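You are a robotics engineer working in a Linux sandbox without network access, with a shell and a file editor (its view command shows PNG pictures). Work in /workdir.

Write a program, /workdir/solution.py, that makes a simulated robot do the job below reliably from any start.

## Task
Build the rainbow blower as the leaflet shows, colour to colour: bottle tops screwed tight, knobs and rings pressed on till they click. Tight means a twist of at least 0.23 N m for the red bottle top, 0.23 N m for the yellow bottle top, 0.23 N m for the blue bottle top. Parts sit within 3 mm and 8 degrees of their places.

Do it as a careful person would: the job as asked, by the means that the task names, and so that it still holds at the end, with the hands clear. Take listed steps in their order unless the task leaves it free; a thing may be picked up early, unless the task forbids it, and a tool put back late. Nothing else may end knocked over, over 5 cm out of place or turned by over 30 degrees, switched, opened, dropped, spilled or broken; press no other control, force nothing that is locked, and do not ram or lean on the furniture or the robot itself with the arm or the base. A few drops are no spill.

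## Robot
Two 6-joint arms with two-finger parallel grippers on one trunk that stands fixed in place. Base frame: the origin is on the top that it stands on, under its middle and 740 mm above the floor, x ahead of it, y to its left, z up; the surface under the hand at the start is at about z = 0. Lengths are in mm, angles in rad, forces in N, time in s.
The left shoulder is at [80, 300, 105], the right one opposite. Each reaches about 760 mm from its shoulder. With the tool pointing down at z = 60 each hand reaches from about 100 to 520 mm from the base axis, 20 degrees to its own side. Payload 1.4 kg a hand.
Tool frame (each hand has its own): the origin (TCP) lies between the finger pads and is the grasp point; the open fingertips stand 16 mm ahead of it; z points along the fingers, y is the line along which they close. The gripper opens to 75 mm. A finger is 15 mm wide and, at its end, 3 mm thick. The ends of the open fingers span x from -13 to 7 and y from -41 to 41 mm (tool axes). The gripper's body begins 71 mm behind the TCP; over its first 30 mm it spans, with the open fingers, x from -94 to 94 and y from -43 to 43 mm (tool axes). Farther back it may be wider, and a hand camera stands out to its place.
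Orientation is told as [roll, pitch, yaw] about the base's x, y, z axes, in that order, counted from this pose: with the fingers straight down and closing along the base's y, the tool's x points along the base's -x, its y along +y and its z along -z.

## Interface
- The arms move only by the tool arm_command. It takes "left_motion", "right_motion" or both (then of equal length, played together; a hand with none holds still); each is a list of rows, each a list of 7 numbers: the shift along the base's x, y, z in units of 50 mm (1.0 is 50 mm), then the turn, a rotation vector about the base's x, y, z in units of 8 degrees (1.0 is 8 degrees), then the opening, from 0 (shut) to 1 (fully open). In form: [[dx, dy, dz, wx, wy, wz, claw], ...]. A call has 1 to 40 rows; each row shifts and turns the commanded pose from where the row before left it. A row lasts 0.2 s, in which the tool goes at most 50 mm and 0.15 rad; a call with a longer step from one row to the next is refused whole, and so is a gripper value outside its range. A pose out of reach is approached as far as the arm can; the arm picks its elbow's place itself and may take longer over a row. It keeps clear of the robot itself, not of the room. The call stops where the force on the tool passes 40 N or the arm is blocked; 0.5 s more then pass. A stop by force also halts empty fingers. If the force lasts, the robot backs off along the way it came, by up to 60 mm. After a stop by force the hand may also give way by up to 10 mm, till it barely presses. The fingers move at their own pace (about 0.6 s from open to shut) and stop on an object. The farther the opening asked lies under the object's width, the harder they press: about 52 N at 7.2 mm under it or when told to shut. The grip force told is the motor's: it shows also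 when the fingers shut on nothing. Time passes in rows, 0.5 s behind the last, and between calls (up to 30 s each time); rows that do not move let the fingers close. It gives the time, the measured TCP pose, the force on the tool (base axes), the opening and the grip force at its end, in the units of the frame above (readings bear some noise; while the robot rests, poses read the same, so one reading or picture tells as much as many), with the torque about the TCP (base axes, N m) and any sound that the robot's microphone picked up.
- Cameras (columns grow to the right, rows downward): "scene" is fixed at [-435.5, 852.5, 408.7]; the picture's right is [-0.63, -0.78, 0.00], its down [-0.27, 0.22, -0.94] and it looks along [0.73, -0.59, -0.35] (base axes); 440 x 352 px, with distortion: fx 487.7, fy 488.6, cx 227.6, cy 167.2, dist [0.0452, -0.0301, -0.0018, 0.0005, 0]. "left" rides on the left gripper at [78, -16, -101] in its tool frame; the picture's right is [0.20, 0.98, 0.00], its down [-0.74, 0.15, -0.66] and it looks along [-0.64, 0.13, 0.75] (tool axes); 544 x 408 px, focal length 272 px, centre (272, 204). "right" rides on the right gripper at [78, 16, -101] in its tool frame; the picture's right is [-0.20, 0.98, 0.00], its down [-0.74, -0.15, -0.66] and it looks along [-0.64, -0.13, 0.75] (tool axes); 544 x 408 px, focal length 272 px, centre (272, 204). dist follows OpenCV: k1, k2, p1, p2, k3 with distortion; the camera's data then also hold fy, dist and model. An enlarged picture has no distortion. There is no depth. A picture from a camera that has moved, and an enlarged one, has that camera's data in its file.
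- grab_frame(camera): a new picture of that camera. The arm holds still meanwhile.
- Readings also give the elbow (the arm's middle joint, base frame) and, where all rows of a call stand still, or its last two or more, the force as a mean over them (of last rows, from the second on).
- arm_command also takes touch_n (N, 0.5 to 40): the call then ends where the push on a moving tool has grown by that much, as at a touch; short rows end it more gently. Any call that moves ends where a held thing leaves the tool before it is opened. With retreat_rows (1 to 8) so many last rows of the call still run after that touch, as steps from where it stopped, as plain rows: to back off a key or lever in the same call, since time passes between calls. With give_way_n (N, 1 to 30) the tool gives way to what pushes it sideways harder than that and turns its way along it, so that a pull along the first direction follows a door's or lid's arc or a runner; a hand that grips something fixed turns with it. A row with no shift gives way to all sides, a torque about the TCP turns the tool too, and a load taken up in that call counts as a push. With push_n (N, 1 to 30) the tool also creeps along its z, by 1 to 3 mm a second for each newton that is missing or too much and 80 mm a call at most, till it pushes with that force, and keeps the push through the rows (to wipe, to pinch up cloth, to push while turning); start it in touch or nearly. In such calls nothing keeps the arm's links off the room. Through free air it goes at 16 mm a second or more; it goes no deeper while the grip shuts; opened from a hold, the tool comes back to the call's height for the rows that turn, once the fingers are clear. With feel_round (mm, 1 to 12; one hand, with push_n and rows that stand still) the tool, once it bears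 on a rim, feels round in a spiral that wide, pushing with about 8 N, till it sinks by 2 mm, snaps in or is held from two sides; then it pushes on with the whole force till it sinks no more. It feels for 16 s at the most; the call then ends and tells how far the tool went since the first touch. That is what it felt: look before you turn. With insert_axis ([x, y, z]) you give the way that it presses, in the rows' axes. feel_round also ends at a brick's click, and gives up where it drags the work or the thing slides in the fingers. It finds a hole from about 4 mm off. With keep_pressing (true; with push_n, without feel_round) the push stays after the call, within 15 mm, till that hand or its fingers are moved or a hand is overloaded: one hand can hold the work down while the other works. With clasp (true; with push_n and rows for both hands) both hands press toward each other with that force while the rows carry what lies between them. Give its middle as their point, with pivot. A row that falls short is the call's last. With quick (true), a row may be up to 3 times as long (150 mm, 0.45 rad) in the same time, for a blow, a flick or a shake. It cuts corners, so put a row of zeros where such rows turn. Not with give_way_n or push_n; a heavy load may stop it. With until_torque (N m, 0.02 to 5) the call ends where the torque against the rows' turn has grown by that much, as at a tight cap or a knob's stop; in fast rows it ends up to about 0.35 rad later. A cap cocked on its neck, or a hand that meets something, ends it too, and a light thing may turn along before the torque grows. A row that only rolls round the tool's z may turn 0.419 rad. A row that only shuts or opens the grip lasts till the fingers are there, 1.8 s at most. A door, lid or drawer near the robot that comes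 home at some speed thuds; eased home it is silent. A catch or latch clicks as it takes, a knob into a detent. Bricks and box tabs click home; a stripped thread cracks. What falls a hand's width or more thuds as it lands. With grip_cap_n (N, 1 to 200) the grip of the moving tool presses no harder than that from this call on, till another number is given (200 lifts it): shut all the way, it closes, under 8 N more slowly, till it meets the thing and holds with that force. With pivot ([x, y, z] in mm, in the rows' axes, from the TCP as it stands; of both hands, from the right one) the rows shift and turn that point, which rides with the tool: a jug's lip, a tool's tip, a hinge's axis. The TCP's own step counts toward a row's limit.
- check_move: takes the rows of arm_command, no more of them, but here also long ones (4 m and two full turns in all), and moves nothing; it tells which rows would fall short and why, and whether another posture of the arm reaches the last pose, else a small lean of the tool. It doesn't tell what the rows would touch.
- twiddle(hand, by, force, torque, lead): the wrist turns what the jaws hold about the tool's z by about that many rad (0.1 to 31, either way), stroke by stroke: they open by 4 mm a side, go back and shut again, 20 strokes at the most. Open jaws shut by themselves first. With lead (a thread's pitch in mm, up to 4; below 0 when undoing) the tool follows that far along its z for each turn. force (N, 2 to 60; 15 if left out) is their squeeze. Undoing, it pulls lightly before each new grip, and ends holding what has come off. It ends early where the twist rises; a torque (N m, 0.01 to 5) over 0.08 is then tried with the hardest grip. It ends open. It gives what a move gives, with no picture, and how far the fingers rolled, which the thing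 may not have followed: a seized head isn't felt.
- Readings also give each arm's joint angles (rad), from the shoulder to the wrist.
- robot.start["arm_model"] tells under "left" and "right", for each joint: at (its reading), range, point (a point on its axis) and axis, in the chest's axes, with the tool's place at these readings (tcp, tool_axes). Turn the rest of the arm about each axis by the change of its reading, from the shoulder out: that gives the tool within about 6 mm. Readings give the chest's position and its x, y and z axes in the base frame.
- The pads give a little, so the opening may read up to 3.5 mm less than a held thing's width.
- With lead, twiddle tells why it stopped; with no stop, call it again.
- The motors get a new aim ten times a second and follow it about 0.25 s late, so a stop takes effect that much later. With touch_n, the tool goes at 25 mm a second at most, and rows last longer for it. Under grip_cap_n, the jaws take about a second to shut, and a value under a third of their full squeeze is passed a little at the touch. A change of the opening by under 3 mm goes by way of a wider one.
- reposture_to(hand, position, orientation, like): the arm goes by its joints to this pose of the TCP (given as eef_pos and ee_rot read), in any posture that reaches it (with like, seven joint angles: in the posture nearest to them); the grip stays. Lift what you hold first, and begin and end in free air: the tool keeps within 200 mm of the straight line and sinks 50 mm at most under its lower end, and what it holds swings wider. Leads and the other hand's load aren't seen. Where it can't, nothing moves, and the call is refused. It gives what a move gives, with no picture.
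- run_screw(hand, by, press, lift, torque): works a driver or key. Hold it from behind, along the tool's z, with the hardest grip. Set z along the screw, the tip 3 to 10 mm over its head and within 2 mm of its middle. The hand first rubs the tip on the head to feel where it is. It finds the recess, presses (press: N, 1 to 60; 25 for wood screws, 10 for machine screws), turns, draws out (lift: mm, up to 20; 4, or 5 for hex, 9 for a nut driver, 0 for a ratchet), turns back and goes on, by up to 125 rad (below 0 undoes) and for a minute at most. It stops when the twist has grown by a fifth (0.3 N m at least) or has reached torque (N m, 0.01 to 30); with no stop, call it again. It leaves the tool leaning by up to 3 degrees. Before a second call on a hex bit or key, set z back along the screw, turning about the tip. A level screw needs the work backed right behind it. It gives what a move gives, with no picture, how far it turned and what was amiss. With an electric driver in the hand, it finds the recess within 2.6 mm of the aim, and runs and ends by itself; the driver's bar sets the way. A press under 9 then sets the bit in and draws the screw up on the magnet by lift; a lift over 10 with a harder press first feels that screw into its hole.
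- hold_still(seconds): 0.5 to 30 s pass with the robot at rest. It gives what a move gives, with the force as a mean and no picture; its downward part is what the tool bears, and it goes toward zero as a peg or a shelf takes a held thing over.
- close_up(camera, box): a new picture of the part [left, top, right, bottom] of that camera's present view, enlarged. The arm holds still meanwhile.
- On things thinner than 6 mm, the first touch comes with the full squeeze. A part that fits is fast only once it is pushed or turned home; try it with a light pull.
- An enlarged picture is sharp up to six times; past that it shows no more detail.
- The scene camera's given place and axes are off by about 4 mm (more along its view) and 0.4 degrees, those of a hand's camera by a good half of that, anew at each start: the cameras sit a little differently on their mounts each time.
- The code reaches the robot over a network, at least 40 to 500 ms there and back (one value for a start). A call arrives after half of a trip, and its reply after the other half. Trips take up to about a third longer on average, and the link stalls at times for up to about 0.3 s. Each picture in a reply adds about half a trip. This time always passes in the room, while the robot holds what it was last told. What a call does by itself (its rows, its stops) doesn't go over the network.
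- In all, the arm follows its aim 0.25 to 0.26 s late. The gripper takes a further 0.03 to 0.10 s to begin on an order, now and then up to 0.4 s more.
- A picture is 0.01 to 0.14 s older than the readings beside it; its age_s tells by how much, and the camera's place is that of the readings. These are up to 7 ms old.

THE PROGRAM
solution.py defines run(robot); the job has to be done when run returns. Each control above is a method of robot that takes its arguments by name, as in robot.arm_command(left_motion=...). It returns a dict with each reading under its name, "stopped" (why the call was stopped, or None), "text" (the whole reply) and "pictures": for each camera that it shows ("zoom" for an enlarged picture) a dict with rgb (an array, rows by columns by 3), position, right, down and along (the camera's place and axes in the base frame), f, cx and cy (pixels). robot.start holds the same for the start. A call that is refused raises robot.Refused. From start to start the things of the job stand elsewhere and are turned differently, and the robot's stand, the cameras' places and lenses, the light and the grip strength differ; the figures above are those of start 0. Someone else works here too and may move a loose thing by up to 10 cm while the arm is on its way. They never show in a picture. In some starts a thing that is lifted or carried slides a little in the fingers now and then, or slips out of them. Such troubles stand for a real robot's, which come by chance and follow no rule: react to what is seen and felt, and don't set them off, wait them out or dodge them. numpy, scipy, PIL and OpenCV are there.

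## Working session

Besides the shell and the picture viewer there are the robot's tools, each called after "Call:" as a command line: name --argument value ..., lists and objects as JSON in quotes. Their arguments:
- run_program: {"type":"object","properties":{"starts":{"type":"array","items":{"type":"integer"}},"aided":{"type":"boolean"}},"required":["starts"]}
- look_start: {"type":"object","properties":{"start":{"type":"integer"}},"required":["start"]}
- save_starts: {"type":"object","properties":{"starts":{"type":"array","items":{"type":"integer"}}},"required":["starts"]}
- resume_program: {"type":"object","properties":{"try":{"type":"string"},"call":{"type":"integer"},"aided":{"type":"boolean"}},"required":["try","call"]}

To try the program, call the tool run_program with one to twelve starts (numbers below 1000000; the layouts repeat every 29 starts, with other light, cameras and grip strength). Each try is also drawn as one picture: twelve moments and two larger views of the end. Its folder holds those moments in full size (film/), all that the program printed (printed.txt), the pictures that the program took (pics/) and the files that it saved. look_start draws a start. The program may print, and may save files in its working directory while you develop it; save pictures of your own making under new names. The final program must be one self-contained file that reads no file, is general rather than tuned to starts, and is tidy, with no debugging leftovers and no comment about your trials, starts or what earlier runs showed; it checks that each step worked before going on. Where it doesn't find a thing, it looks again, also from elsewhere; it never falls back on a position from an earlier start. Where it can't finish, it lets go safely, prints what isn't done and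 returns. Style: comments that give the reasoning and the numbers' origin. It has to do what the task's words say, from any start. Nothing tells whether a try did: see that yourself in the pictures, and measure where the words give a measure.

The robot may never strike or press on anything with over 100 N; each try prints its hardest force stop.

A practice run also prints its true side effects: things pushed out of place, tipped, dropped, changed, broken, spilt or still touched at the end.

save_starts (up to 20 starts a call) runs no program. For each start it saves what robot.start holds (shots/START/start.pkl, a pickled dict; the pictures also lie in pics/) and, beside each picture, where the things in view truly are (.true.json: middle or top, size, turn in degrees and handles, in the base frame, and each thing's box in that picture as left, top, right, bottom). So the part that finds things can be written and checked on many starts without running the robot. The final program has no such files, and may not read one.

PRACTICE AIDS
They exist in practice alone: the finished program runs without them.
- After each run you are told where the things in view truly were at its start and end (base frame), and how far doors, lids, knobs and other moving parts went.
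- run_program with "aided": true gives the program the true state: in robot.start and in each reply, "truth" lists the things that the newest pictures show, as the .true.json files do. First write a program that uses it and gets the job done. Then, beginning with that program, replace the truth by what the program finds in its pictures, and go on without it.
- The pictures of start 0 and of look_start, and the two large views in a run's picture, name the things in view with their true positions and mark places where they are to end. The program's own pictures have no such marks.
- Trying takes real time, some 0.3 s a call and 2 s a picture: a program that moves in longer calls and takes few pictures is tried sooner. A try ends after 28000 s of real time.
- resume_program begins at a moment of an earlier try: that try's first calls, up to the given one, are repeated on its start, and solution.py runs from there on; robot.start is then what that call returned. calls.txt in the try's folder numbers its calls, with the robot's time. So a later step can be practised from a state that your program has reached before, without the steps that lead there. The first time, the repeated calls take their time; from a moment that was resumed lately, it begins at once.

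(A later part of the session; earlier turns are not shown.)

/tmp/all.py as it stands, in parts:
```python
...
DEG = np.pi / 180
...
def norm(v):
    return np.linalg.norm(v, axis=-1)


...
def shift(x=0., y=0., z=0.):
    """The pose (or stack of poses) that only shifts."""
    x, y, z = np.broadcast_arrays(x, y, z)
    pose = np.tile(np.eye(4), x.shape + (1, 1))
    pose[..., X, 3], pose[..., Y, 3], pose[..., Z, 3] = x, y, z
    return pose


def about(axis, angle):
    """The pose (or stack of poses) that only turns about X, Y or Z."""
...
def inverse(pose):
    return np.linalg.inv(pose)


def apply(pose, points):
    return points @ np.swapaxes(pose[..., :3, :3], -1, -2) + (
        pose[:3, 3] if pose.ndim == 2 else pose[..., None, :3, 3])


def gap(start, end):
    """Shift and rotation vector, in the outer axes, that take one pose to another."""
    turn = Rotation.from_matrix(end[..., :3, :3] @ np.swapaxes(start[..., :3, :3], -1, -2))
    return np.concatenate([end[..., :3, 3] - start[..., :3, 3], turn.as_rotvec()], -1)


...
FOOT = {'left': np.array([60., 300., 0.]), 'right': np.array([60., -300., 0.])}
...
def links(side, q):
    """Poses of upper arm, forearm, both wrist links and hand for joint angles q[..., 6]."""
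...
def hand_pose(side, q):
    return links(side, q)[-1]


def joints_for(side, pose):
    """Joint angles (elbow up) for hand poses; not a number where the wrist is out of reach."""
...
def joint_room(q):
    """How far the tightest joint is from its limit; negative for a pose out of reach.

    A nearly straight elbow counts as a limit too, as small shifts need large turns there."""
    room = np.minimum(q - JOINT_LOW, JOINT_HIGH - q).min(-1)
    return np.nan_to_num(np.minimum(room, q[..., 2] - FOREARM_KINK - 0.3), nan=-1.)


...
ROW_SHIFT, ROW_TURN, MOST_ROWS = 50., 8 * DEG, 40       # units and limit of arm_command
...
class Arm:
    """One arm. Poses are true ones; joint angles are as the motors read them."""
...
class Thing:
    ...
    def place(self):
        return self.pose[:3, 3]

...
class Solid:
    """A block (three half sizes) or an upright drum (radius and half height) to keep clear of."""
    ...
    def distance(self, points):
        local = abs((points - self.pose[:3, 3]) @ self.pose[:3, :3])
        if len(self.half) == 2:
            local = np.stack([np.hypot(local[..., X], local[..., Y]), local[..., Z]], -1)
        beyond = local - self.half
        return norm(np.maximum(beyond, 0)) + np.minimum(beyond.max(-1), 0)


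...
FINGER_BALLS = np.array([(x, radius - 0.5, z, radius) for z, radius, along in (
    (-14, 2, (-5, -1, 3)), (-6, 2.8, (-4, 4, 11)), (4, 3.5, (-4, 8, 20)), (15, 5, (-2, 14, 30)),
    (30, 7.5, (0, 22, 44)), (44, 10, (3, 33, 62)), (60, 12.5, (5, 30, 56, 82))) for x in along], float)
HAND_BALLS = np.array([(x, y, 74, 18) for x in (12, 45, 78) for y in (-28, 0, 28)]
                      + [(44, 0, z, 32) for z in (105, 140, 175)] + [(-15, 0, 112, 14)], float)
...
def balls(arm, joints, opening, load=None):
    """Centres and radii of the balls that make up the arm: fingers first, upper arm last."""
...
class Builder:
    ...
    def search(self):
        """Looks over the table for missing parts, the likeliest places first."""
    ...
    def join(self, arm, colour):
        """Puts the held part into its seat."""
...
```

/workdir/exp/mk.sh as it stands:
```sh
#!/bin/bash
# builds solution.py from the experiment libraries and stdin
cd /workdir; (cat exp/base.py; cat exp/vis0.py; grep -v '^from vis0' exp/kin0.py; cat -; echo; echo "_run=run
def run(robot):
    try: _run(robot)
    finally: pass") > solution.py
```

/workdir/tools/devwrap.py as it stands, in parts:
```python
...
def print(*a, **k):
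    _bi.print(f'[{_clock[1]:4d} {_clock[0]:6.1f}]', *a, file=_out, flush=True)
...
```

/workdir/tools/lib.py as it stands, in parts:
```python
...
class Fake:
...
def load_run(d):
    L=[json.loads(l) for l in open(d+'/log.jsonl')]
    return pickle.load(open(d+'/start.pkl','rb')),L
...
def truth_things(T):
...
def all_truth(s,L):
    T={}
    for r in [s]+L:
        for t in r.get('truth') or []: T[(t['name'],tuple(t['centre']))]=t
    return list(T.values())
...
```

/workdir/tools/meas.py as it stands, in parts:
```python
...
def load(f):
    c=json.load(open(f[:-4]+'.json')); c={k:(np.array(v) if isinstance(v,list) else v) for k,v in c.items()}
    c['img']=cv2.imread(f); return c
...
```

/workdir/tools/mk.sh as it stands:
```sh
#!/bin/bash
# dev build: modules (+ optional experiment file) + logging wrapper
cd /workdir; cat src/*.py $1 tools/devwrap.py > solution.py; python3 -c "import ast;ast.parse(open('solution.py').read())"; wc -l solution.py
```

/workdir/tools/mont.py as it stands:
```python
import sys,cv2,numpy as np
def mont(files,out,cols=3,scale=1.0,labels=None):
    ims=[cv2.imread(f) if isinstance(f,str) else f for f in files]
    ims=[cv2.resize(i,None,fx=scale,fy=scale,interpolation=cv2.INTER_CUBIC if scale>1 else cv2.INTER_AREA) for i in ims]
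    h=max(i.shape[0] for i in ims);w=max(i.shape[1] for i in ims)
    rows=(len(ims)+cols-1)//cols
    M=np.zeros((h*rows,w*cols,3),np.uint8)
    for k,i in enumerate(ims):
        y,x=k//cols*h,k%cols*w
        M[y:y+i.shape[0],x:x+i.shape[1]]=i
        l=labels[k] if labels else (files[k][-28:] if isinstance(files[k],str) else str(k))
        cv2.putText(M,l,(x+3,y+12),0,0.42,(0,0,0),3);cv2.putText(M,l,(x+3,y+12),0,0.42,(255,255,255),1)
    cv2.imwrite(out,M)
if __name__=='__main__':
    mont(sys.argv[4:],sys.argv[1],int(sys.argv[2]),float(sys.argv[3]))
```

```bash
cd /workdir && cat > /tmp/an.py <<'E'
exec(open('/workdir/tools/lib.py').read())
import re
S=pickle.load(open('runs/017_start15/start.pkl','rb'))
arm=Arm(Fake(S),'left')
R=[json.loads(l) for l in open('runs/017_start15/probe.jsonl')]
B=[]
for r in R:
    m=re.search(r'short: row 8 \(row 8: .*?short by ([\d.]+) mm and ([\d.]+) rad',r['t'])
    if m and 3<float(m[1])<57:
        P=shift(z=float(m[1]))@hand_pose('left',np.array(r['q']))
        B.append((joints_for('left',P),r['op'],P,float(m[1])))
print(len(B))
print(sorted(b[3] for b in B)[::6])
def feats(q,op):
    c,rad=balls(arm,q[None],op);c=c[0]
    nf=2*len(FINGER_BALLS);nh=len(HAND_BALLS)
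    up=links('left',q)[0];a=up[:3,3];b=a+up[:3,2]*264
    t=np.clip((c-a)@(b-a)/264**2,0,1);du=norm(c-a-t[:,None]*(b-a))-rad
    rr=norm(c[:,:2]-[60,300])-rad
    G={'tip':np.r_[0:3,nf//2:nf//2+3],'fing':np.arange(nf),'body':nf+np.arange(9),'mot':nf+9+np.arange(3),'cam':nf+nh+np.arange(2)}
    return {k:(rr[g].min(),c[g][rr[g].argmin(),2],du[g].min()) for k,g in G.items()}
for q,op,P,s in B[:70]:
    f=feats(q,op)
    ang=np.degrees(np.arctan2(P[1,3]-300,P[0,3]-60))
    print(np.round(q,1),int(op),'r%4d a%4d z%4d'%(norm(P[:2,3]-[60,300]),ang,P[2,3]),' '.join('%s %3d/%3d/%3d'%(k,*v) for k,v in f.items()))
E
python3 /tmp/an.py
```

```text
239
[4.0, 5.0, 7.0, 8.0, 10.0, 12.0, 13.0, 15.0, 17.0, 20.0, 23.0, 24.0, 24.0, 25.0, 26.0, 26.0, 27.0, 29.0, 30.0, 31.0, 32.0, 34.0, 34.0, 35.0, 36.0, 38.0, 39.0, 40.0, 41.0, 43.0, 45.0, 46.0, 47.0, 48.0, 49.0, 50.0, 51.0, 54.0, 55.0, 56.0]
[ 1.1 -0.6  2.5  1.3  0.1 -1.4] 72 r 131 a  90 z  75 tip  94/ 61/ 89 fing  65/131/ 51 body  80/143/ 69 mot  94/174/ 95 cam 124/190/134
[-0.1 -0.5  2.5  0.8  0.   0.1] 36 r 182 a  -5 z  47 tip 178/ 32/174 fing 154/106/134 body 150/121/132 mot 137/227/148 cam  57/123/ 42
[ 1.6 -0.9  2.4  1.3  0.2  0.6] 72 r  88 a  97 z 100 tip  72/ 85/ 59 fing  48/158/ 47 body  47/174/ 65 mot  45/280/100 cam  42/189/ 65
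[ 0.2 -1.1  2.5  1.3  0.6  1. ] 36 r  99 a  49 z  88 tip  95/ 74/ 88 fing  46/139/ 46 body  38/154/ 48 mot  14/253/ 77 cam  40/146/ 45
[-0.3 -0.4  2.5  1.2  0.1 -1. ] 72 r 127 a   8 z  52 tip  87/ 39/ 95 fing  69/111/ 50 body  85/124/ 68 mot 111/149/ 99 cam 102/172/105
[-1.5 -0.6  2.4  1.3 -0.1 -1.4] 72 r 132 a -74 z  75 tip  92/ 61/ 84 fing  72/135/ 58 body  86/150/ 78 mot 102/254/108 cam 123/178/127
[ 0.4 -0.7  2.3  1.4  0.2  1. ] 36 r  99 a  21 z 120 tip  81/105/ 61 fing  56/179/ 59 body  54/194/ 81 mot  66/300/119 cam  81/214/113
[-1.4 -0.6  2.4  1.2 -0.2 -0.9] 72 r 122 a -78 z  75 tip  90/ 60/ 83 fing  66/134/ 54 body  78/150/ 70 mot  91/255/108 cam  71/160/ 75
[ 0.4 -0.6  2.4  1.4  0.1 -1.5] 36 r 132 a  54 z  92 tip 112/ 77/100 fing  76/143/ 65 body  72/158/ 71 mot  86/189/ 97 cam 127/207/146
[ 1.4 -0.4  2.4  1.1 -0.  -0.5] 36 r 130 a  87 z  54 tip 113/ 40/113 fing 105/114/ 86 body 107/128/ 90 mot 133/229/124 cam  43/161/ 42
[ 0.5 -0.8  2.5  1.2 -0.2 -0.8] 72 r 113 a  23 z  69 tip  90/ 54/ 87 fing  63/127/ 50 body  69/143/ 60 mot  72/249/ 95 cam  42/145/ 45
[ 0.9 -0.6  2.6  0.9  0.1  0.4] 72 r 138 a  53 z  40 tip 127/ 25/133 fing 106/100/ 88 body 106/115/ 87 mot 104/221/109 cam  47/123/ 39
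[ 1.  -0.5  2.5  1.1 -0.  -0.7] 36 r 116 a  70 z  54 tip  96/ 40/ 99 fing  83/115/ 64 body  84/129/ 67 mot 109/231/103 cam  56/158/ 59
[-0.2 -0.8  2.4  1.3  0.   0.2] 72 r  73 a -14 z  88 tip  69/ 73/ 60 fing  61/148/ 49 body  54/163/ 61 mot  59/267/ 91 cam  14/189/ 26
[ 1.  -0.6  2.4  1.3 -0.1 -0.9] 72 r 118 a  71 z  80 tip  82/ 66/ 73 fing  66/140/ 53 body  80/155/ 74 mot 102/258/112 cam  76/181/ 85
[-0.5 -0.4  2.3  1.1  0.   0. ] 36 r 156 a -29 z  69 tip 152/ 55/141 fing 142/130/125 body 140/144/125 mot 143/249/149 cam  40/165/ 40
[-1.4 -0.1  2.3  1.4  0.2 -0.4] 36 r 109 a -53 z  76 tip  85/ 66/ 77 fing  85/ 66/ 73 body 107/135/ 89 mot 144/146/127 cam  61/211/ 50
[ 2.  -0.6  2.4  1.3 -0.   1.8] 36 r 145 a  96 z  88 tip 126/ 74/112 fing  75/144/ 66 body  72/158/ 70 mot  90/260/101 cam 165/200/174
[-1.3 -0.5  2.4  1.2 -0.  -0.6] 72 r 113 a -63 z  74 tip  85/ 60/ 78 fing  78/134/ 61 body  87/149/ 78 mot 113/250/115 cam  41/181/ 50
[ 1.1 -0.3  2.3  1.3  0.  -0. ] 72 r 102 a  64 z  84 tip  99/ 72/ 86 fing  99/ 72/ 85 body 110/155/100 mot 134/179/129 cam  21/207/ 29
[ 1.2 -0.5  2.3  1.4  0.  -0.4] 36 r  94 a  81 z 105 tip  77/ 91/ 58 fing  73/164/ 56 body  75/178/ 82 mot 102/208/119 cam  18/215/ 40
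[-0.4 -0.4  2.4  1.1 -0.  -0.5] 72 r 141 a -19 z  68 tip 120/ 54/112 fing 109/128/ 93 body 115/143/101 mot 131/247/135 cam  40/167/ 43
[-1.6 -0.5  2.5  1.2  0.3 -1.2] 72 r 139 a -51 z  57 tip 103/ 42/110 fing  70/104/ 51 body  85/123/ 67 mot 101/142/ 87 cam 121/176/123
[-0.4 -0.6  2.4  1.3  0.1  1.5] 72 r 122 a -34 z  83 tip  82/ 69/ 71 fing  60/146/ 51 body  75/158/ 73 mot  89/262/101 cam 136/187/143
[ 0.8 -0.5  2.3  1.2 -0.  -0.1] 72 r 125 a  45 z  97 tip 121/ 82/105 fing 116/157/100 body 112/172/110 mot 119/275/138 cam   8/196/ 31
[ 0.8 -0.2  2.3  1.3  0.  -0.1] 72 r 115 a  47 z  73 tip 109/ 60/100 fing 109/ 60/ 97 body 122/143/108 mot 145/168/135 cam  29/193/ 30
[-0.4 -1.   2.5  1.1  0.4  0.6] 36 r 138 a  -2 z 104 tip 135/ 90/119 fing  83/153/ 80 body  75/169/ 81 mot  37/266/107 cam  43/133/ 40
[-0.8 -0.5  2.3  1.3  0.   0.1] 36 r 111 a -46 z  89 tip 104/ 75/ 90 fing 103/149/ 84 body 102/163/ 98 mot 117/265/126 cam  12/194/ 30
[-0.3 -0.8  2.5  1.1 -0.3 -0.7] 36 r 131 a -28 z  85 tip 121/ 70/107 fing  85/141/ 75 body  81/157/ 78 mot  73/262/111 cam  37/147/ 41
[ 1.  -0.6  2.4  1.3  0.   0.6] 36 r  97 a  45 z  92 tip  80/ 78/ 65 fing  68/152/ 55 body  68/167/ 72 mot  91/270/110 cam  64/199/ 80
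[ 0.5 -0.9  2.6  1.   0.3  0.6] 36 r 130 a  36 z  47 tip 122/ 33/125 fing  83/103/ 65 body  78/118/ 61 mot  61/223/ 83 cam  56/103/ 45
[ 0.7 -0.6  2.4  1.2 -0.3 -1.2] 72 r 129 a  37 z  75 tip  95/ 60/ 87 fing  68/133/ 54 body  80/149/ 72 mot  91/255/109 cam  90/150/ 88
[-1.2 -0.5  2.5  1.2  0.1 -1.1] 72 r 123 a -40 z  67 tip  84/ 52/ 84 fing  63/126/ 49 body  79/138/ 67 mot 103/165/ 98 cam 105/182/112
[ 0.7 -1.1  2.5  1.2  0.6  0.8] 36 r 124 a  73 z 108 tip 122/ 94/108 fing  66/155/ 70 body  57/170/ 71 mot  21/265/ 98 cam  42/155/ 39
[ 2.  -0.5  2.5  1.3 -0.7 -1.8] 72 r 143 a  83 z  61 tip 111/ 47/113 fing  73/108/ 55 body  86/123/ 69 mot  98/194/ 97 cam 114/ 84/ 98
[ 0.1 -0.6  2.4  1.4  0.1 -1.2] 36 r 113 a  37 z 106 tip  92/ 92/ 78 fing  68/161/ 64 body  64/178/ 75 mot  82/204/102 cam 103/222/130
[-0.4 -0.9  2.5  1.3  0.6  1.2] 72 r 111 a  10 z  93 tip  94/ 79/ 87 fing  46/144/ 48 body  49/159/ 57 mot  41/259/ 91 cam  69/152/ 67
[-0.2 -0.6  2.3  1.  -0.  -0.1] 36 r 172 a -11 z  97 tip 170/ 82/151 fing 143/155/133 body 139/170/134 mot 120/276/157 cam  33/168/ 42
[ 1.2 -0.   2.3  1.4  0.1 -0.2] 36 r 101 a  81 z  73 tip  81/ 63/ 73 fing  81/ 63/ 72 body 116/134/ 97 mot 150/147/131 cam  48/208/ 32
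[-0.4 -0.8  2.4  1.4  0.3  1.1] 72 r 101 a -10 z 108 tip  74/ 93/ 59 fing  42/165/ 48 body  51/181/ 71 mot  55/287/109 cam  77/191/ 99
[-0.4 -0.8  2.5  1.2 -0.6 -1.2] 36 r 125 a -51 z  78 tip 113/ 64/105 fing  70/130/ 58 body  64/146/ 59 mot  60/247/ 92 cam  61/119/ 51
[ 0.2 -0.6  2.4  1.4 -0.1  1.2] 36 r 120 a -16 z  88 tip  98/ 74/ 87 fing  76/147/ 67 body  73/161/ 72 mot  92/188/101 cam 125/202/140
[-0.  -0.3  2.3  1.2  0.  -0.2] 36 r 122 a   5 z  69 tip 107/ 55/100 fing 107/ 55/ 92 body 118/140/104 mot 145/167/136 cam  30/187/ 31
[-0.3 -0.4  2.3  1.2  0.  -0.3] 72 r 133 a -11 z  73 tip 118/ 59/108 fing 118/ 77/ 98 body 121/146/108 mot 144/177/139 cam  29/181/ 33
[-1.7 -0.5  2.4  1.1 -0.1 -0.4] 36 r 156 a -99 z  87 tip 146/ 72/131 fing 123/146/110 body 120/162/114 mot 118/267/144 cam  34/168/ 42
[ 0.6 -0.6  2.5  1.2  0.2 -2. ] 72 r 178 a  59 z  78 tip 152/ 64/142 fing  70/120/ 52 body  83/134/ 69 mot 100/240/104 cam 176/196/182
[-0.8 -0.9  2.5  1.3  0.6  1.2] 72 r 113 a -12 z  91 tip  97/ 77/ 90 fing  48/142/ 49 body  50/157/ 56 mot  40/256/ 89 cam  66/149/ 63
[ 0.3 -0.7  2.5  1.1  0.   0.3] 72 r  96 a  11 z  53 tip  83/ 38/ 92 fing  74/113/ 57 body  73/128/ 57 mot  84/232/ 87 cam  33/149/ 36
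[ 1.8 -0.7  2.5  1.2 -0.4 -1.2] 72 r 133 a  92 z  74 tip 102/ 59/ 95 fing  71/131/ 57 body  82/147/ 73 mot  89/252/108 cam  86/140/ 80
[-2.  -0.5  2.5  1.1  0.3 -1.6] 72 r 165 a -79 z  63 tip 136/ 49/135 fing  71/ 95/ 52 body  85/109/ 66 mot  99/216/ 91 cam 152/183/155
[ 1.4 -0.9  2.5  1.3 -0.5 -1. ] 36 r 107 a  56 z  88 tip  97/ 74/ 87 fing  54/141/ 50 body  49/157/ 54 mot  39/260/ 89 cam  43/134/ 44
[ 0.8 -0.7  2.4  1.3  0.2  0.8] 36 r 104 a  41 z  85 tip  88/ 70/ 76 fing  66/144/ 56 body  64/160/ 65 mot  76/265/103 cam  71/182/ 86
[-0.9 -0.7  2.5  0.9  0.1  0.2] 36 r 161 a -49 z  80 tip 158/ 65/143 fing 123/136/108 body 118/152/108 mot  93/257/130 cam  40/140/ 38
[-1.6 -0.9  2.5  1.3  0.6  1.2] 72 r 121 a -59 z  83 tip 102/ 69/ 96 fing  54/134/ 48 body  58/149/ 56 mot  52/249/ 90 cam  79/141/ 70
[-0.3 -0.3  2.4  1.3 -0.   0.2] 36 r  87 a -26 z  56 tip  72/ 44/ 79 fing  72/ 44/ 65 body  94/125/ 77 mot 121/147/108 cam  30/182/ 30
[-0.7 -0.8  2.4  1.3 -0.2 -0.7] 72 r 107 a -46 z  90 tip  87/ 75/ 75 fing  58/148/ 54 body  61/163/ 66 mot  60/269/102 cam  35/162/ 44
[-1.7 -0.3  2.3  1.3  0.1 -0.4] 36 r 106 a -83 z  74 tip  87/ 62/ 79 fing  87/ 62/ 72 body 101/144/ 88 mot 133/167/124 cam  32/198/ 35
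[ 0.7 -0.2  2.3  1.3  0.1 -0.3] 36 r 104 a  57 z  62 tip  84/ 50/ 84 fing  84/ 50/ 75 body 108/128/ 90 mot 140/146/125 cam  36/191/ 30
[-0.8 -0.2  2.3  1.2  0.  -0.2] 72 r 119 a -40 z  63 tip 102/ 50/ 98 fing 102/ 50/ 90 body 119/134/102 mot 146/159/134 cam  32/184/ 29
[-0.2 -0.5  2.4  1.2  0.  -0.6] 72 r 105 a   6 z  65 tip  73/ 51/ 74 fing  71/124/ 52 body  82/137/ 69 mot 112/166/106 cam  42/179/ 48
[ 0.8 -0.7  2.5  1.3 -0.6 -1.4] 36 r 130 a  17 z  84 tip 116/ 69/106 fing  75/135/ 63 body  70/150/ 65 mot  73/250/100 cam  81/120/ 68
[ 0.2 -0.6  2.3  1.3 -0.  -0. ] 36 r 117 a  13 z 110 tip 114/ 96/ 94 fing 100/170/ 91 body  96/185/106 mot  94/290/134 cam  -3/200/ 30
[ 0.1 -0.9  2.4  1.4  0.2  0.6] 72 r  87 a  10 z 101 tip  72/ 86/ 58 fing  49/160/ 48 body  48/175/ 66 mot  47/281/101 cam  41/192/ 64
[-1.8 -0.6  2.3  1.3 -0.  -0.4] 36 r 107 a -96 z  94 tip  94/ 80/ 78 fing  84/155/ 70 body  84/169/ 86 mot 101/273/121 cam  11/195/ 31
[ 1.3 -0.6  2.4  1.2  0.   0.3] 36 r 105 a  69 z  75 tip  96/ 60/ 87 fing  86/135/ 70 body  86/149/ 78 mot  97/253/109 cam  29/173/ 38
[-0.7 -0.6  2.4  1.3 -0.1  1.4] 72 r 127 a -72 z  84 tip  90/ 70/ 82 fing  60/140/ 49 body  76/152/ 70 mot  90/183/ 96 cam 135/199/148
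[-1.5 -0.7  2.3  1.3 -0.1 -0.4] 72 r  99 a -84 z 104 tip  84/ 90/ 67 fing  72/164/ 62 body  72/179/ 83 mot  80/284/117 cam   6/197/ 28
[-1.6 -1.   2.6  1.2  0.6  0.9] 72 r 119 a -64 z  73 tip 107/ 58/105 fing  58/123/ 50 body  56/138/ 50 mot  37/238/ 78 cam  57/130/ 47
[-0.6 -1.1  2.5  1.3  0.3  0.6] 72 r  84 a -17 z  92 tip  80/ 77/ 72 fing  45/147/ 49 body  36/162/ 51 mot  12/266/ 81 cam  27/164/ 47
[-0.6 -0.7  2.5  1.  -0.2 -0.8] 36 r 128 a -37 z  51 tip 114/ 36/116 fing  87/110/ 68 body  85/125/ 68 mot  89/231/ 99 cam  49/129/ 45
```

View /workdir/start0/pics/000_scene.png

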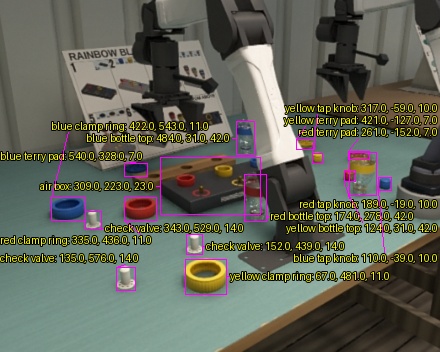

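```bash
cd /workdir && cat > /tmp/an2.py <<'E'
exec(open('/tmp/an.py').read().split('print(len(B))')[0])
from scipy.optimize import least_squares,minimize
OK=[(np.array(r['q']),r['op']) for r in R if 'every row' in r['t']]
BAD=[(np.array(r['q']),r['op']) for r in R if 'every row' not in r['t']]
nf=2*len(FINGER_BALLS);nh=len(HAND_BALLS)
grp=np.r_[np.tile(np.where(FINGER_BALLS[:,2]<10,0,1),2),[2]*9,[3]*3,4,5,6]
def prep(X):
    C=[];U=[]
    for q,op in X:
        c,rad=balls(arm,q[None],op);C.append(c[0,:len(grp)]);U.append(links('left',q)[0])
    return np.array(C),np.array(U),rad[:len(grp)]
Pb=prep([(b[0],b[1]) for b in B]);Po=prep(OK);Pn=prep(BAD)
def clear(P,p):
    C,U,rad=P
    L=apply(inverse(U),C)
    du=norm(L-np.stack([0*L[...,0],0*L[...,0],np.clip(L[...,2],p[7],264)],-1))-rad-p[:7][grp]
    ds=Solid(shift(60,300,p[9]/2),(p[8],p[9]/2)).distance(C)-rad
    return np.minimum(du.min(-1),ds.min(-1)),du,ds
def loss(p):
    b=clear(Pb,p)[0];o=clear(Po,p)[0];n=clear(Pn,p)[0]
    return np.r_[b,2*np.minimum(o,0),2*np.maximum(n,0),0.05*(p-p0)]
p0=np.array([55,52,55,55,50,40,40,0,52,100.])
r=least_squares(loss,p0,loss='soft_l1',f_scale=2,diff_step=None);p=r.x;print(p)
for nm,P in (('bound',Pb),('ok',Po),('bad',Pn)): print(nm,np.percentile(clear(P,p)[0],[0,2,10,50,90,98,100]))
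c,du,ds=clear(Pb,p)
for i in np.argsort(-c)[:14]:
    q,op,P,s=B[i];print(np.round(q,1),op,round(c[i]),grp[du[i].argmin()],round(du[i].min()),grp[ds[i].argmin()],round(ds[i].min()),P[:3,3].round())
E
python3 /tmp/an2.py; python3 - <<'E'
exec(open('/workdir/tools/lib.py').read())
S,L=load_run('/workdir/runs/011_start15')
for t in truth_things(all_truth(S,L)): print(t,t.place.round())
E
```

```text
[ 43.61  51.84  55.34  66.81  48.79  38.65  40.    -9.03  54.63 108.92]
bound [-12.51 -10.4   -7.76  -0.64   6.8   14.39  26.59]
ok [-10.25  -6.82  -1.01   9.36  21.07  27.55  30.58]
bad [-55.55 -46.3  -38.03 -17.21  -2.04   4.44  20.85]
[-1.8 -0.2  2.2  1.2  0.  -0.4] 72.0 27 5 27 5 70 [ 52. 137.  76.]
[ 1.2 -0.2  2.3  1.3 -0.1  0.3] 72.0 22 5 22 0 44 [118. 404.  73.]
[ 1.  -0.3  2.3  1.3 -0.1  0.3] 36.0 17 5 17 0 36 [135. 376.  73.]
[-1.7 -0.4  2.4  1.2 -0.  -0.8] 72.0 15 1 15 1 35 [ 74. 170.  74.]
[ 1.5 -0.6  2.4  1.4 -0.6 -1.6] 36.0 15 1 15 1 33 [121. 411.  93.]
[ 1.7 -0.6  2.4  1.2  0.   0.4] 36.0 14 5 14 1 36 [ 58. 411.  75.]
[ 0.8 -0.6  2.4  1.4 -0.4 -1.5] 36.0 14 1 14 1 34 [157. 371.  96.]
[ 0.2 -0.6  2.4  1.4 -0.1  1.2] 36.0 14 1 14 1 33 [175. 266.  89.]
[ 2.  -0.6  2.4  1.3 -0.   1.8] 36.0 13 1 13 1 33 [ 43. 444.  88.]
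[-0.6 -0.6  2.4  1.4  0.1 -1.2] 36.0 13 1 13 1 31 [179. 302.  94.]
[ 0.1 -0.6  2.4  1.4  0.1  2. ] 36.0 12 1 12 1 32 [201. 291.  80.]
[ 0.3 -0.7  2.4  1.3 -0.5 -1.2] 36.0 12 1 12 1 32 [187. 299.  83.]
[ 1.3 -0.7  2.4  1.3  0.4  1.3] 36.0 12 1 12 1 32 [ 64. 425.  83.]
[-2.1 -0.7  2.4  1.3  0.5 -1.7] 36.0 11 2 11 1 33 [ 99. 132. 127.]
air box [264.  79.   0.]
check valve [299. 309.   0.]
red terry pad [ 201. -231.    0.]
check valve [475. 322.   0.]
yellow terry pad [ 396. -107.    0.]
check valve [132. 256.   0.]
blue terry pad [135. -69.   0.]
red bottle top [367.   7.  -5.]
red clamp ring [379. 314.   0.]
yellow knob [ 198. -118.    0.]
yellow bottle top [107.  78.   0.]
yellow clamp ring [ 50. 487.   0.]
blue knob [ 302. -192.    0.]
blue bottle top [462. 413.   0.]
blue clamp ring [204. 383.   0.]
red knob [ 273. -259.    0.]
```

```bash
cd /workdir && ls shots | tr '\n' ' '; cat tools/layout.py | head -30; python3 - <<'E'
exec(open('/workdir/tools/lib.py').read())
import os
rows=[]
for d in sorted(glob.glob('shots/*'),key=lambda s:int(s.split('/')[1])):
    T={}
    for f in glob.glob(d+'/**/*.true.json',recursive=True):
        j=json.load(open(f)); j=j if isinstance(j,list) else j.get('things',j)
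        for t in j: T[(t['name'],tuple(t['centre']))]=t
    for (n,c),t in T.items():
        for side,F in FOOT.items():
            r=norm(np.array(c[:2])-F[:2])
            if r<150: rows.append((round(r),d,n,side,np.round(np.array(c[:2])-F[:2])))
    print(d,len(T),end='; ')
print()
for r in sorted(rows,key=lambda r:r[0]): print(*r)
E
```

```text
0 1 10 11 12 13 14 15 16 17 18 19 2 20 21 3 4 5 6 7 8 9 import json,cv2,numpy as np,sys
sys.path.insert(0,'tools')
from mont import mont
def things(s):
    T={}
    for c in ['scene','left','right']:
        for t in json.load(open(f'shots/{s}/pics/000_{c}.true.json'))['things']: T[(t['name'],tuple(t['centre']))]=t
    return list(T.values())
def draw(TT,k=0.3):
    im=np.full((int(900*k),int(1560*k),3),90,np.uint8)
    P=lambda p:(int((780-p[1])*k),int((820-p[0])*k))
    for y in(300,-300):
        cv2.circle(im,P((60,y)),int(45*k),(0,0,0),-1);cv2.circle(im,P((60,y)),int(420*k),(120,120,120),1)
    for t in TT:
        n=t['name'];col={'red':(0,0,255),'yel':(0,220,255),'blu':(255,120,0),'che':(255,255,255),'air':(30,30,30),'bot':(60,120,170),'lea':(200,200,200)}[n[:3]]
        if n in('air box','leaflet','bottle top holder'):
            a=np.radians(t['yaw']);R=np.array([[np.cos(a),-np.sin(a)],[np.sin(a),np.cos(a)]])
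            q=[P(np.array(t['centre'][:2])+R@np.array([i*t['size'][0]/2,j*t['size'][1]/2])) for i,j in((1,1),(1,-1),(-1,-1),(-1,1))]
            cv2.polylines(im,[np.array(q)],True,col,1)
        else:
            cv2.circle(im,P(t['centre']),int(t['size'][0]/2*k),col,1 if 'bottle' in n else 3 if 'ring' in n else -1)
            if 'bottle' in n: cv2.circle(im,P(t['centre']),3,col,-1)
            if t['tilt'] or t['foot_top_z'][0]: cv2.putText(im,f"{t['tilt']},{t['foot_top_z'][0]}",P(t['centre']),0,.45,(0,255,0))
    return im
if __name__=='__main__':
    S=[int(a) for a in sys.argv[1:]]
    mont([draw(things(s)) for s in S],'view/a.png',4,labels=[str(s) for s in S])
    for s in S:
        for t in things(s):
            if t['tilt'] or t['foot_top_z'][0]!=0 or t['name']=='air box': print(s,t['name'],t['centre'],t['yaw'],t['tilt'],t['foot_top_z'])
shots/0 16; shots/1 16; shots/2 16; shots/3 16; shots/4 16; shots/5 16; shots/6 16; shots/7 15; shots/8 16; shots/9 16; shots/10 16; shots/11 16; shots/12 16; shots/13 16; shots/14 16; shots/15 16; shots/16 15; shots/17 16; shots/18 16; shots/19 16; shots/20 16; shots/21 16; 
84 shots/15 check valve left [ 72. -44.]
102 shots/8 check valve left [80. 64.]
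107 shots/19 red tap knob right [100.  39.]
113 shots/7 blue bottle top right [112. -14.]
116 shots/0 red bottle top left [114. -22.]
119 shots/21 blue tap knob right [ -4. 119.]
122 shots/12 check valve left [  33. -117.]
126 shots/3 red terry pad right [100. -77.]
126 shots/4 yellow terry pad right [125.  14.]
128 shots/14 yellow bottle top right [122.  39.]
129 shots/4 blue clamp ring left [121. -44.]
134 shots/4 red terry pad right [ 55. 122.]
135 shots/19 yellow tap knob right [  6. 135.]
139 shots/5 red terry pad right [137.  22.]
140 shots/1 blue terry pad right [124. -64.]
140 shots/3 red bottle top right [ 75. 118.]
140 shots/17 check valve left [117. -77.]
140 shots/21 check valve left [139. -18.]
141 shots/12 red tap knob right [135.  41.]
143 shots/21 blue clamp ring left [103.  99.]
147 shots/9 blue tap knob right [145.  23.]
147 shots/14 blue tap knob right [104. 104.]
148 shots/2 check valve left [146. -26.]
148 shots/11 check valve left [  73. -129.]
149 shots/13 yellow terry pad right [108. 103.]
149 shots/20 red tap knob right [145. -35.]
```

```bash
cd /workdir && cat > exp/selfc2.py <<'E'
def run(robot):
    arm = Arm(robot, 'left'); rng = np.random.default_rng(2); n = 0
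    f = open('probe.jsonl', 'w')
    while n < 1100:
        a = rng.choice([0, 0, -35, -90, 50]) * DEG
        z, lean, roll, op = rng.choice([22., 35., 75., 110.]), rng.uniform(-32, 42) * DEG, rng.uniform(-125, 125) * DEG, rng.choice([36., 72.])
        rs = np.array([250, 220, 190, 160, 130, 100, 70, 50.])
        poses = shift(60, 300, 0) @ about(Z, a) @ shift(rs, 0, z) @ about(Z, roll) @ about(Y, -lean)
        q = joints_for('left', poses)
        ok = np.cumprod(joint_room(q) > 0.02) > 0
        if ok.sum() < 5: continue
        q = q[ok]
        up = joints_for('left', shift(z=70) @ poses[0])
        if joint_room(up) < 0.01: up = q[0]
        P = hand_pose('left', np.vstack([np.linspace(arm.read, up, 6), q[:1], q[-1:]]))
        rows = [s + [op / 75] for s in (gap(P[:-1], P[1:]) / np.repeat([ROW_SHIFT, ROW_TURN], 3)).tolist()]
        t = robot._r.check_move(left_motion=rows)['text']; n += 1
        f.write(_json.dumps(dict(a=a, z=z, lean=lean, roll=roll, op=op, r=rs[ok][-1], t=t)) + '\n'); f.flush()
E
tools/mk.sh exp/selfc2.py
```

```text
2085 solution.py
```

Call:
run_program --starts '[15]' --aided true

```text
start 15: the program ran to its end; ended at 351 s after 1100 calls; force stops 0; side effects: none; picture: runs/018_start15/film.png
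truly, at the start (base frame, mm): air box middle [242.0, 69.0, 23.0], turned -91.0 degrees; check valve middle [299.0, 309.0, 14.0], turned -107.0 degrees; red terry pad middle [201.0, -231.0, 7.0], turned 86.0 degrees; check valve middle [475.0, 322.0, 14.0], turned 34.0 degrees; yellow terry pad middle [396.0, -107.0, 7.0], turned 158.0 degrees; check valve middle [132.0, 256.0, 14.0], turned -26.0 degrees; blue terry pad middle [135.0, -69.0, 7.0], turned -100.0 degrees; red bottle top middle [367.0, 7.0, 26.0], turned 145.0 degrees; red clamp ring middle [379.0, 314.0, 11.0], turned -74.0 degrees; yellow tap knob middle [198.0, -118.0, 10.0], turned 150.0 degrees; yellow bottle top middle [107.0, 78.0, 42.0], turned 139.0 degrees; yellow clamp ring middle [50.0, 487.0, 11.0], turned 66.0 degrees; blue tap knob middle [302.0, -192.0, 10.0], turned 58.0 degrees; blue bottle top middle [462.0, 413.0, 42.0], turned -63.0 degrees; blue clamp ring middle [204.0, 383.0, 11.0], turned -18.0 degrees; bottle top holder middle [414.0, 131.0, 11.0], turned -80.0 degrees
truly, at the end (base frame, mm): air box middle [242.0, 69.0, 23.0], turned -91.0 degrees; check valve middle [299.0, 309.0, 14.0], turned -107.0 degrees; red terry pad middle [201.0, -231.0, 7.0], turned 86.0 degrees; check valve middle [475.0, 322.0, 14.0], turned 34.0 degrees; yellow terry pad middle [396.0, -107.0, 7.0], turned 158.0 degrees; check valve middle [132.0, 256.0, 14.0], turned -26.0 degrees; blue terry pad middle [135.0, -69.0, 7.0], turned -100.0 degrees; red bottle top middle [367.0, 7.0, 26.0], turned 145.0 degrees; red clamp ring middle [379.0, 314.0, 11.0], turned -74.0 degrees; yellow tap knob middle [198.0, -118.0, 10.0], turned 150.0 degrees; yellow bottle top middle [107.0, 78.0,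 42.0], turned 139.0 degrees; yellow clamp ring middle [50.0, 487.0, 11.0], turned 66.0 degrees; blue tap knob middle [302.0, -192.0, 10.0], turned 58.0 degrees; blue bottle top middle [462.0, 413.0, 42.0], turned -63.0 degrees; blue clamp ring middle [204.0, 383.0, 11.0], turned -18.0 degrees; bottle top holder middle [414.0, 131.0, 11.0], turned -80.0 degrees

real 451 cpu 3 sim 0 calls 0
```

```bash
cd /workdir && cat > /tmp/an3.py <<'E'
exec(open('/workdir/tools/lib.py').read())
import re
S=pickle.load(open('runs/017_start15/start.pkl','rb'))
arm=Arm(Fake(S),'left')
R=[json.loads(l) for l in open('runs/018_start15/probe.jsonl')]
D=[];oth=[]
for r in R:
    m=re.search(r'short: row 7 \(row 7: (.*?); short by ([\d.]+) mm and ([\d.]+) rad',r['t'])
    if m: D.append((r['a'],r['z'],r['lean'],r['roll'],r['op'],r['r']+float(m[2]),1 if 'body' in m[1] else 2))
    elif 'every row' in r['t']: D.append((r['a'],r['z'],r['lean'],r['roll'],r['op'],r['r'],0))
    else: oth.append(r)
D=np.array(D)
def pose_of(d,r=None): return shift(60,300,0)@about(Z,d[0])@shift(d[5] if r is None else r,0,d[1])@about(Z,d[3])@about(Y,-d[2])
if __name__=='__main__':
    print(len(D),Counter(D[:,6]),len(oth));print([r['t'][:150] for r in oth[:3]])
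    for op in (36,72):
        for zs in ((22,35),(75,110)):
            print('op',op,'z',zs)
            m=(D[:,4]==op)&np.isin(D[:,1],zs)
            for l0 in range(-32,42,10):
                print('%4d'%(l0+5),end=' ')
                for r0 in range(0,125,15):
                    k=m&(D[:,2]/DEG>=l0)&(D[:,2]/DEG<l0+10)&(abs(D[:,3])/DEG>=r0)&(abs(D[:,3])/DEG<r0+15)
                    print('%-16s'%','.join('%d%s'%(d[5],'<  '[int(d[6])].strip()) for d in D[k][:3]),end='')
                print()
E
python3 /tmp/an3.py
```

```text
945 Counter({np.float64(1.0): 851, np.float64(0.0): 94}) 155
["left hand would fall short: row 5, 6, 7 (row 5: the arm would meet the robot's body; short by 44.0 mm and 0.244 rad; no clear posture reaches the last", "left hand would fall short: row 5, 6, 7 (row 5: the arm would meet the robot's body; short by 65.0 mm and 0.471 rad; no clear posture reaches the last", "left hand would fall short: row 6, 7 (row 6: the arm would meet the robot's body; short by 22.0 mm and 0.0 rad; no clear posture reaches the last pose"]
op 36 z (22, 35)
 -27 119,97,103      114,103         117,103,75                      108,99,108      114,132,132     126,131,121     139,155,131     199             
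 -17 126,111,132     129             124,120,76                      116,117         134,137,124     171,149,136     139,134,136     155,192,155     
  -7 138,128         144,148,102     130             137,103,136     121,111,123     140,126         126,138         139,159,138     158             
   3 177,181,164     123,161,127     96,91,108       134,103         128,129,125     129,131,129                     149             152             
  13 188,192,174     184,178,188     170,168,151     125,119,129     134,136,135     134,136         136,134,136     141,143,137                     
  23 200,177,205     175             170,119,117     133,126,135     137,173,139     137,132,136     134,143         138                             
  33 173,204,211     148,180,183     164,146,129     165,164,139     141,134,142     167,134,136     130<,130<                                       
  43 210             178,179         137             137,126                                                                                         
op 36 z (75, 110)
 -27                 66              78,91           94,102,110      101,108,105     114,119,108     130<,127,122    130<,147        157,159         
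 -17 103,89          97,98           100<,80,101     100<,108,114    106,105,109     110,121,105     106,122,127     130<,130<,139   138             
  -7 114,92,91       77,81,106       95,99,97        105,107,105     116,113         113,119,119     122             130,130,127     150,150,130<    
   3 95,109,75       88,87           110,90,128      110,113,103     112,112,121     114,109,121     110,113,121     130,130<,130<   130<,130<       
  13 175,156,171     90,111,171      131,93,94       119,115,111     112,111,111     114,126,127     130<            130<,124,130<                   
  23 202,145,160     101,158,70<     94,91,154       103,119,104     108,131         130<,130<,128   130<,122,130<                                   
  33 212,186,190     212,185,100<    100<,100<,100<  136,100<,131    130<,130<,134   130<            130<,154                                        
  43                 100<,196        173,156         130<            130<                                                                            
op 72 z (22, 35)
 -27 104,104,104     71,76           116,62,125      75,65,108       138,100,98      122,109,122     130,130,124     200,146,176                     
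 -17 134,142,139     142,118,126     69,124,72       137,93,135      104             125,124,125     162,161,129     135,177,172     159             
  -7 115,152,137     154,150,99      125,134,81      108,138,94                      126,128,126     136,142,133     150,142,136     154             
   3 161,175,151     165,164,153     121,151,129     118,110,112     131,140,126     137,128         133,133,134     150,139,140                     
  13 158,183         185,181,151     106,112,144     123             136,133         134,136,134     134,138,134     139,142,144                     
  23 190             137,159,176     174,143,137     133,134                         136,136,134     133,133                                         
  33 203             199,212,211     126,163,142     143,135,136     167,140,134     134,139,136                                                     
  43 189                             238,171,143     157,187,154     139                                                                             
op 72 z (75, 110)
 -27 101,86,97       71              86,81           94,98           103,105,105     106,113,130<    130<,113,122    150,130         146,150         
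 -17 100<,109,111    83,100<,85      100,85          103,103,103     105,105,115     108,103,116     110,117,122     138,134,136     130<            
  -7 129,95          77,77,70<       98,82,94        104,106,102     117,108,115     109,107,119     127,124         115,131,130<    130<,149        
   3 106,70<,67      79,91           93,94,88        102,101,110     111,120,111     119,122,114     116,124         130<,130<,117   130<,143,143    
  13 126,134,134     83,75,93                        107,108,98      111,124         114,111,124     130<,124,130<                                   
  23 118,155,177     67,70<,89       110,119         106,119,100<    125,108         116,112,130<    124,123,120     124                             
  33 164,183,186     199,78,168      113,100<,100<   100<,130<,130<  135,130<,130<   128,128,130<                                                    
  43 206             100<            130<            134,130<,130<   130<,130<                                                                       
```

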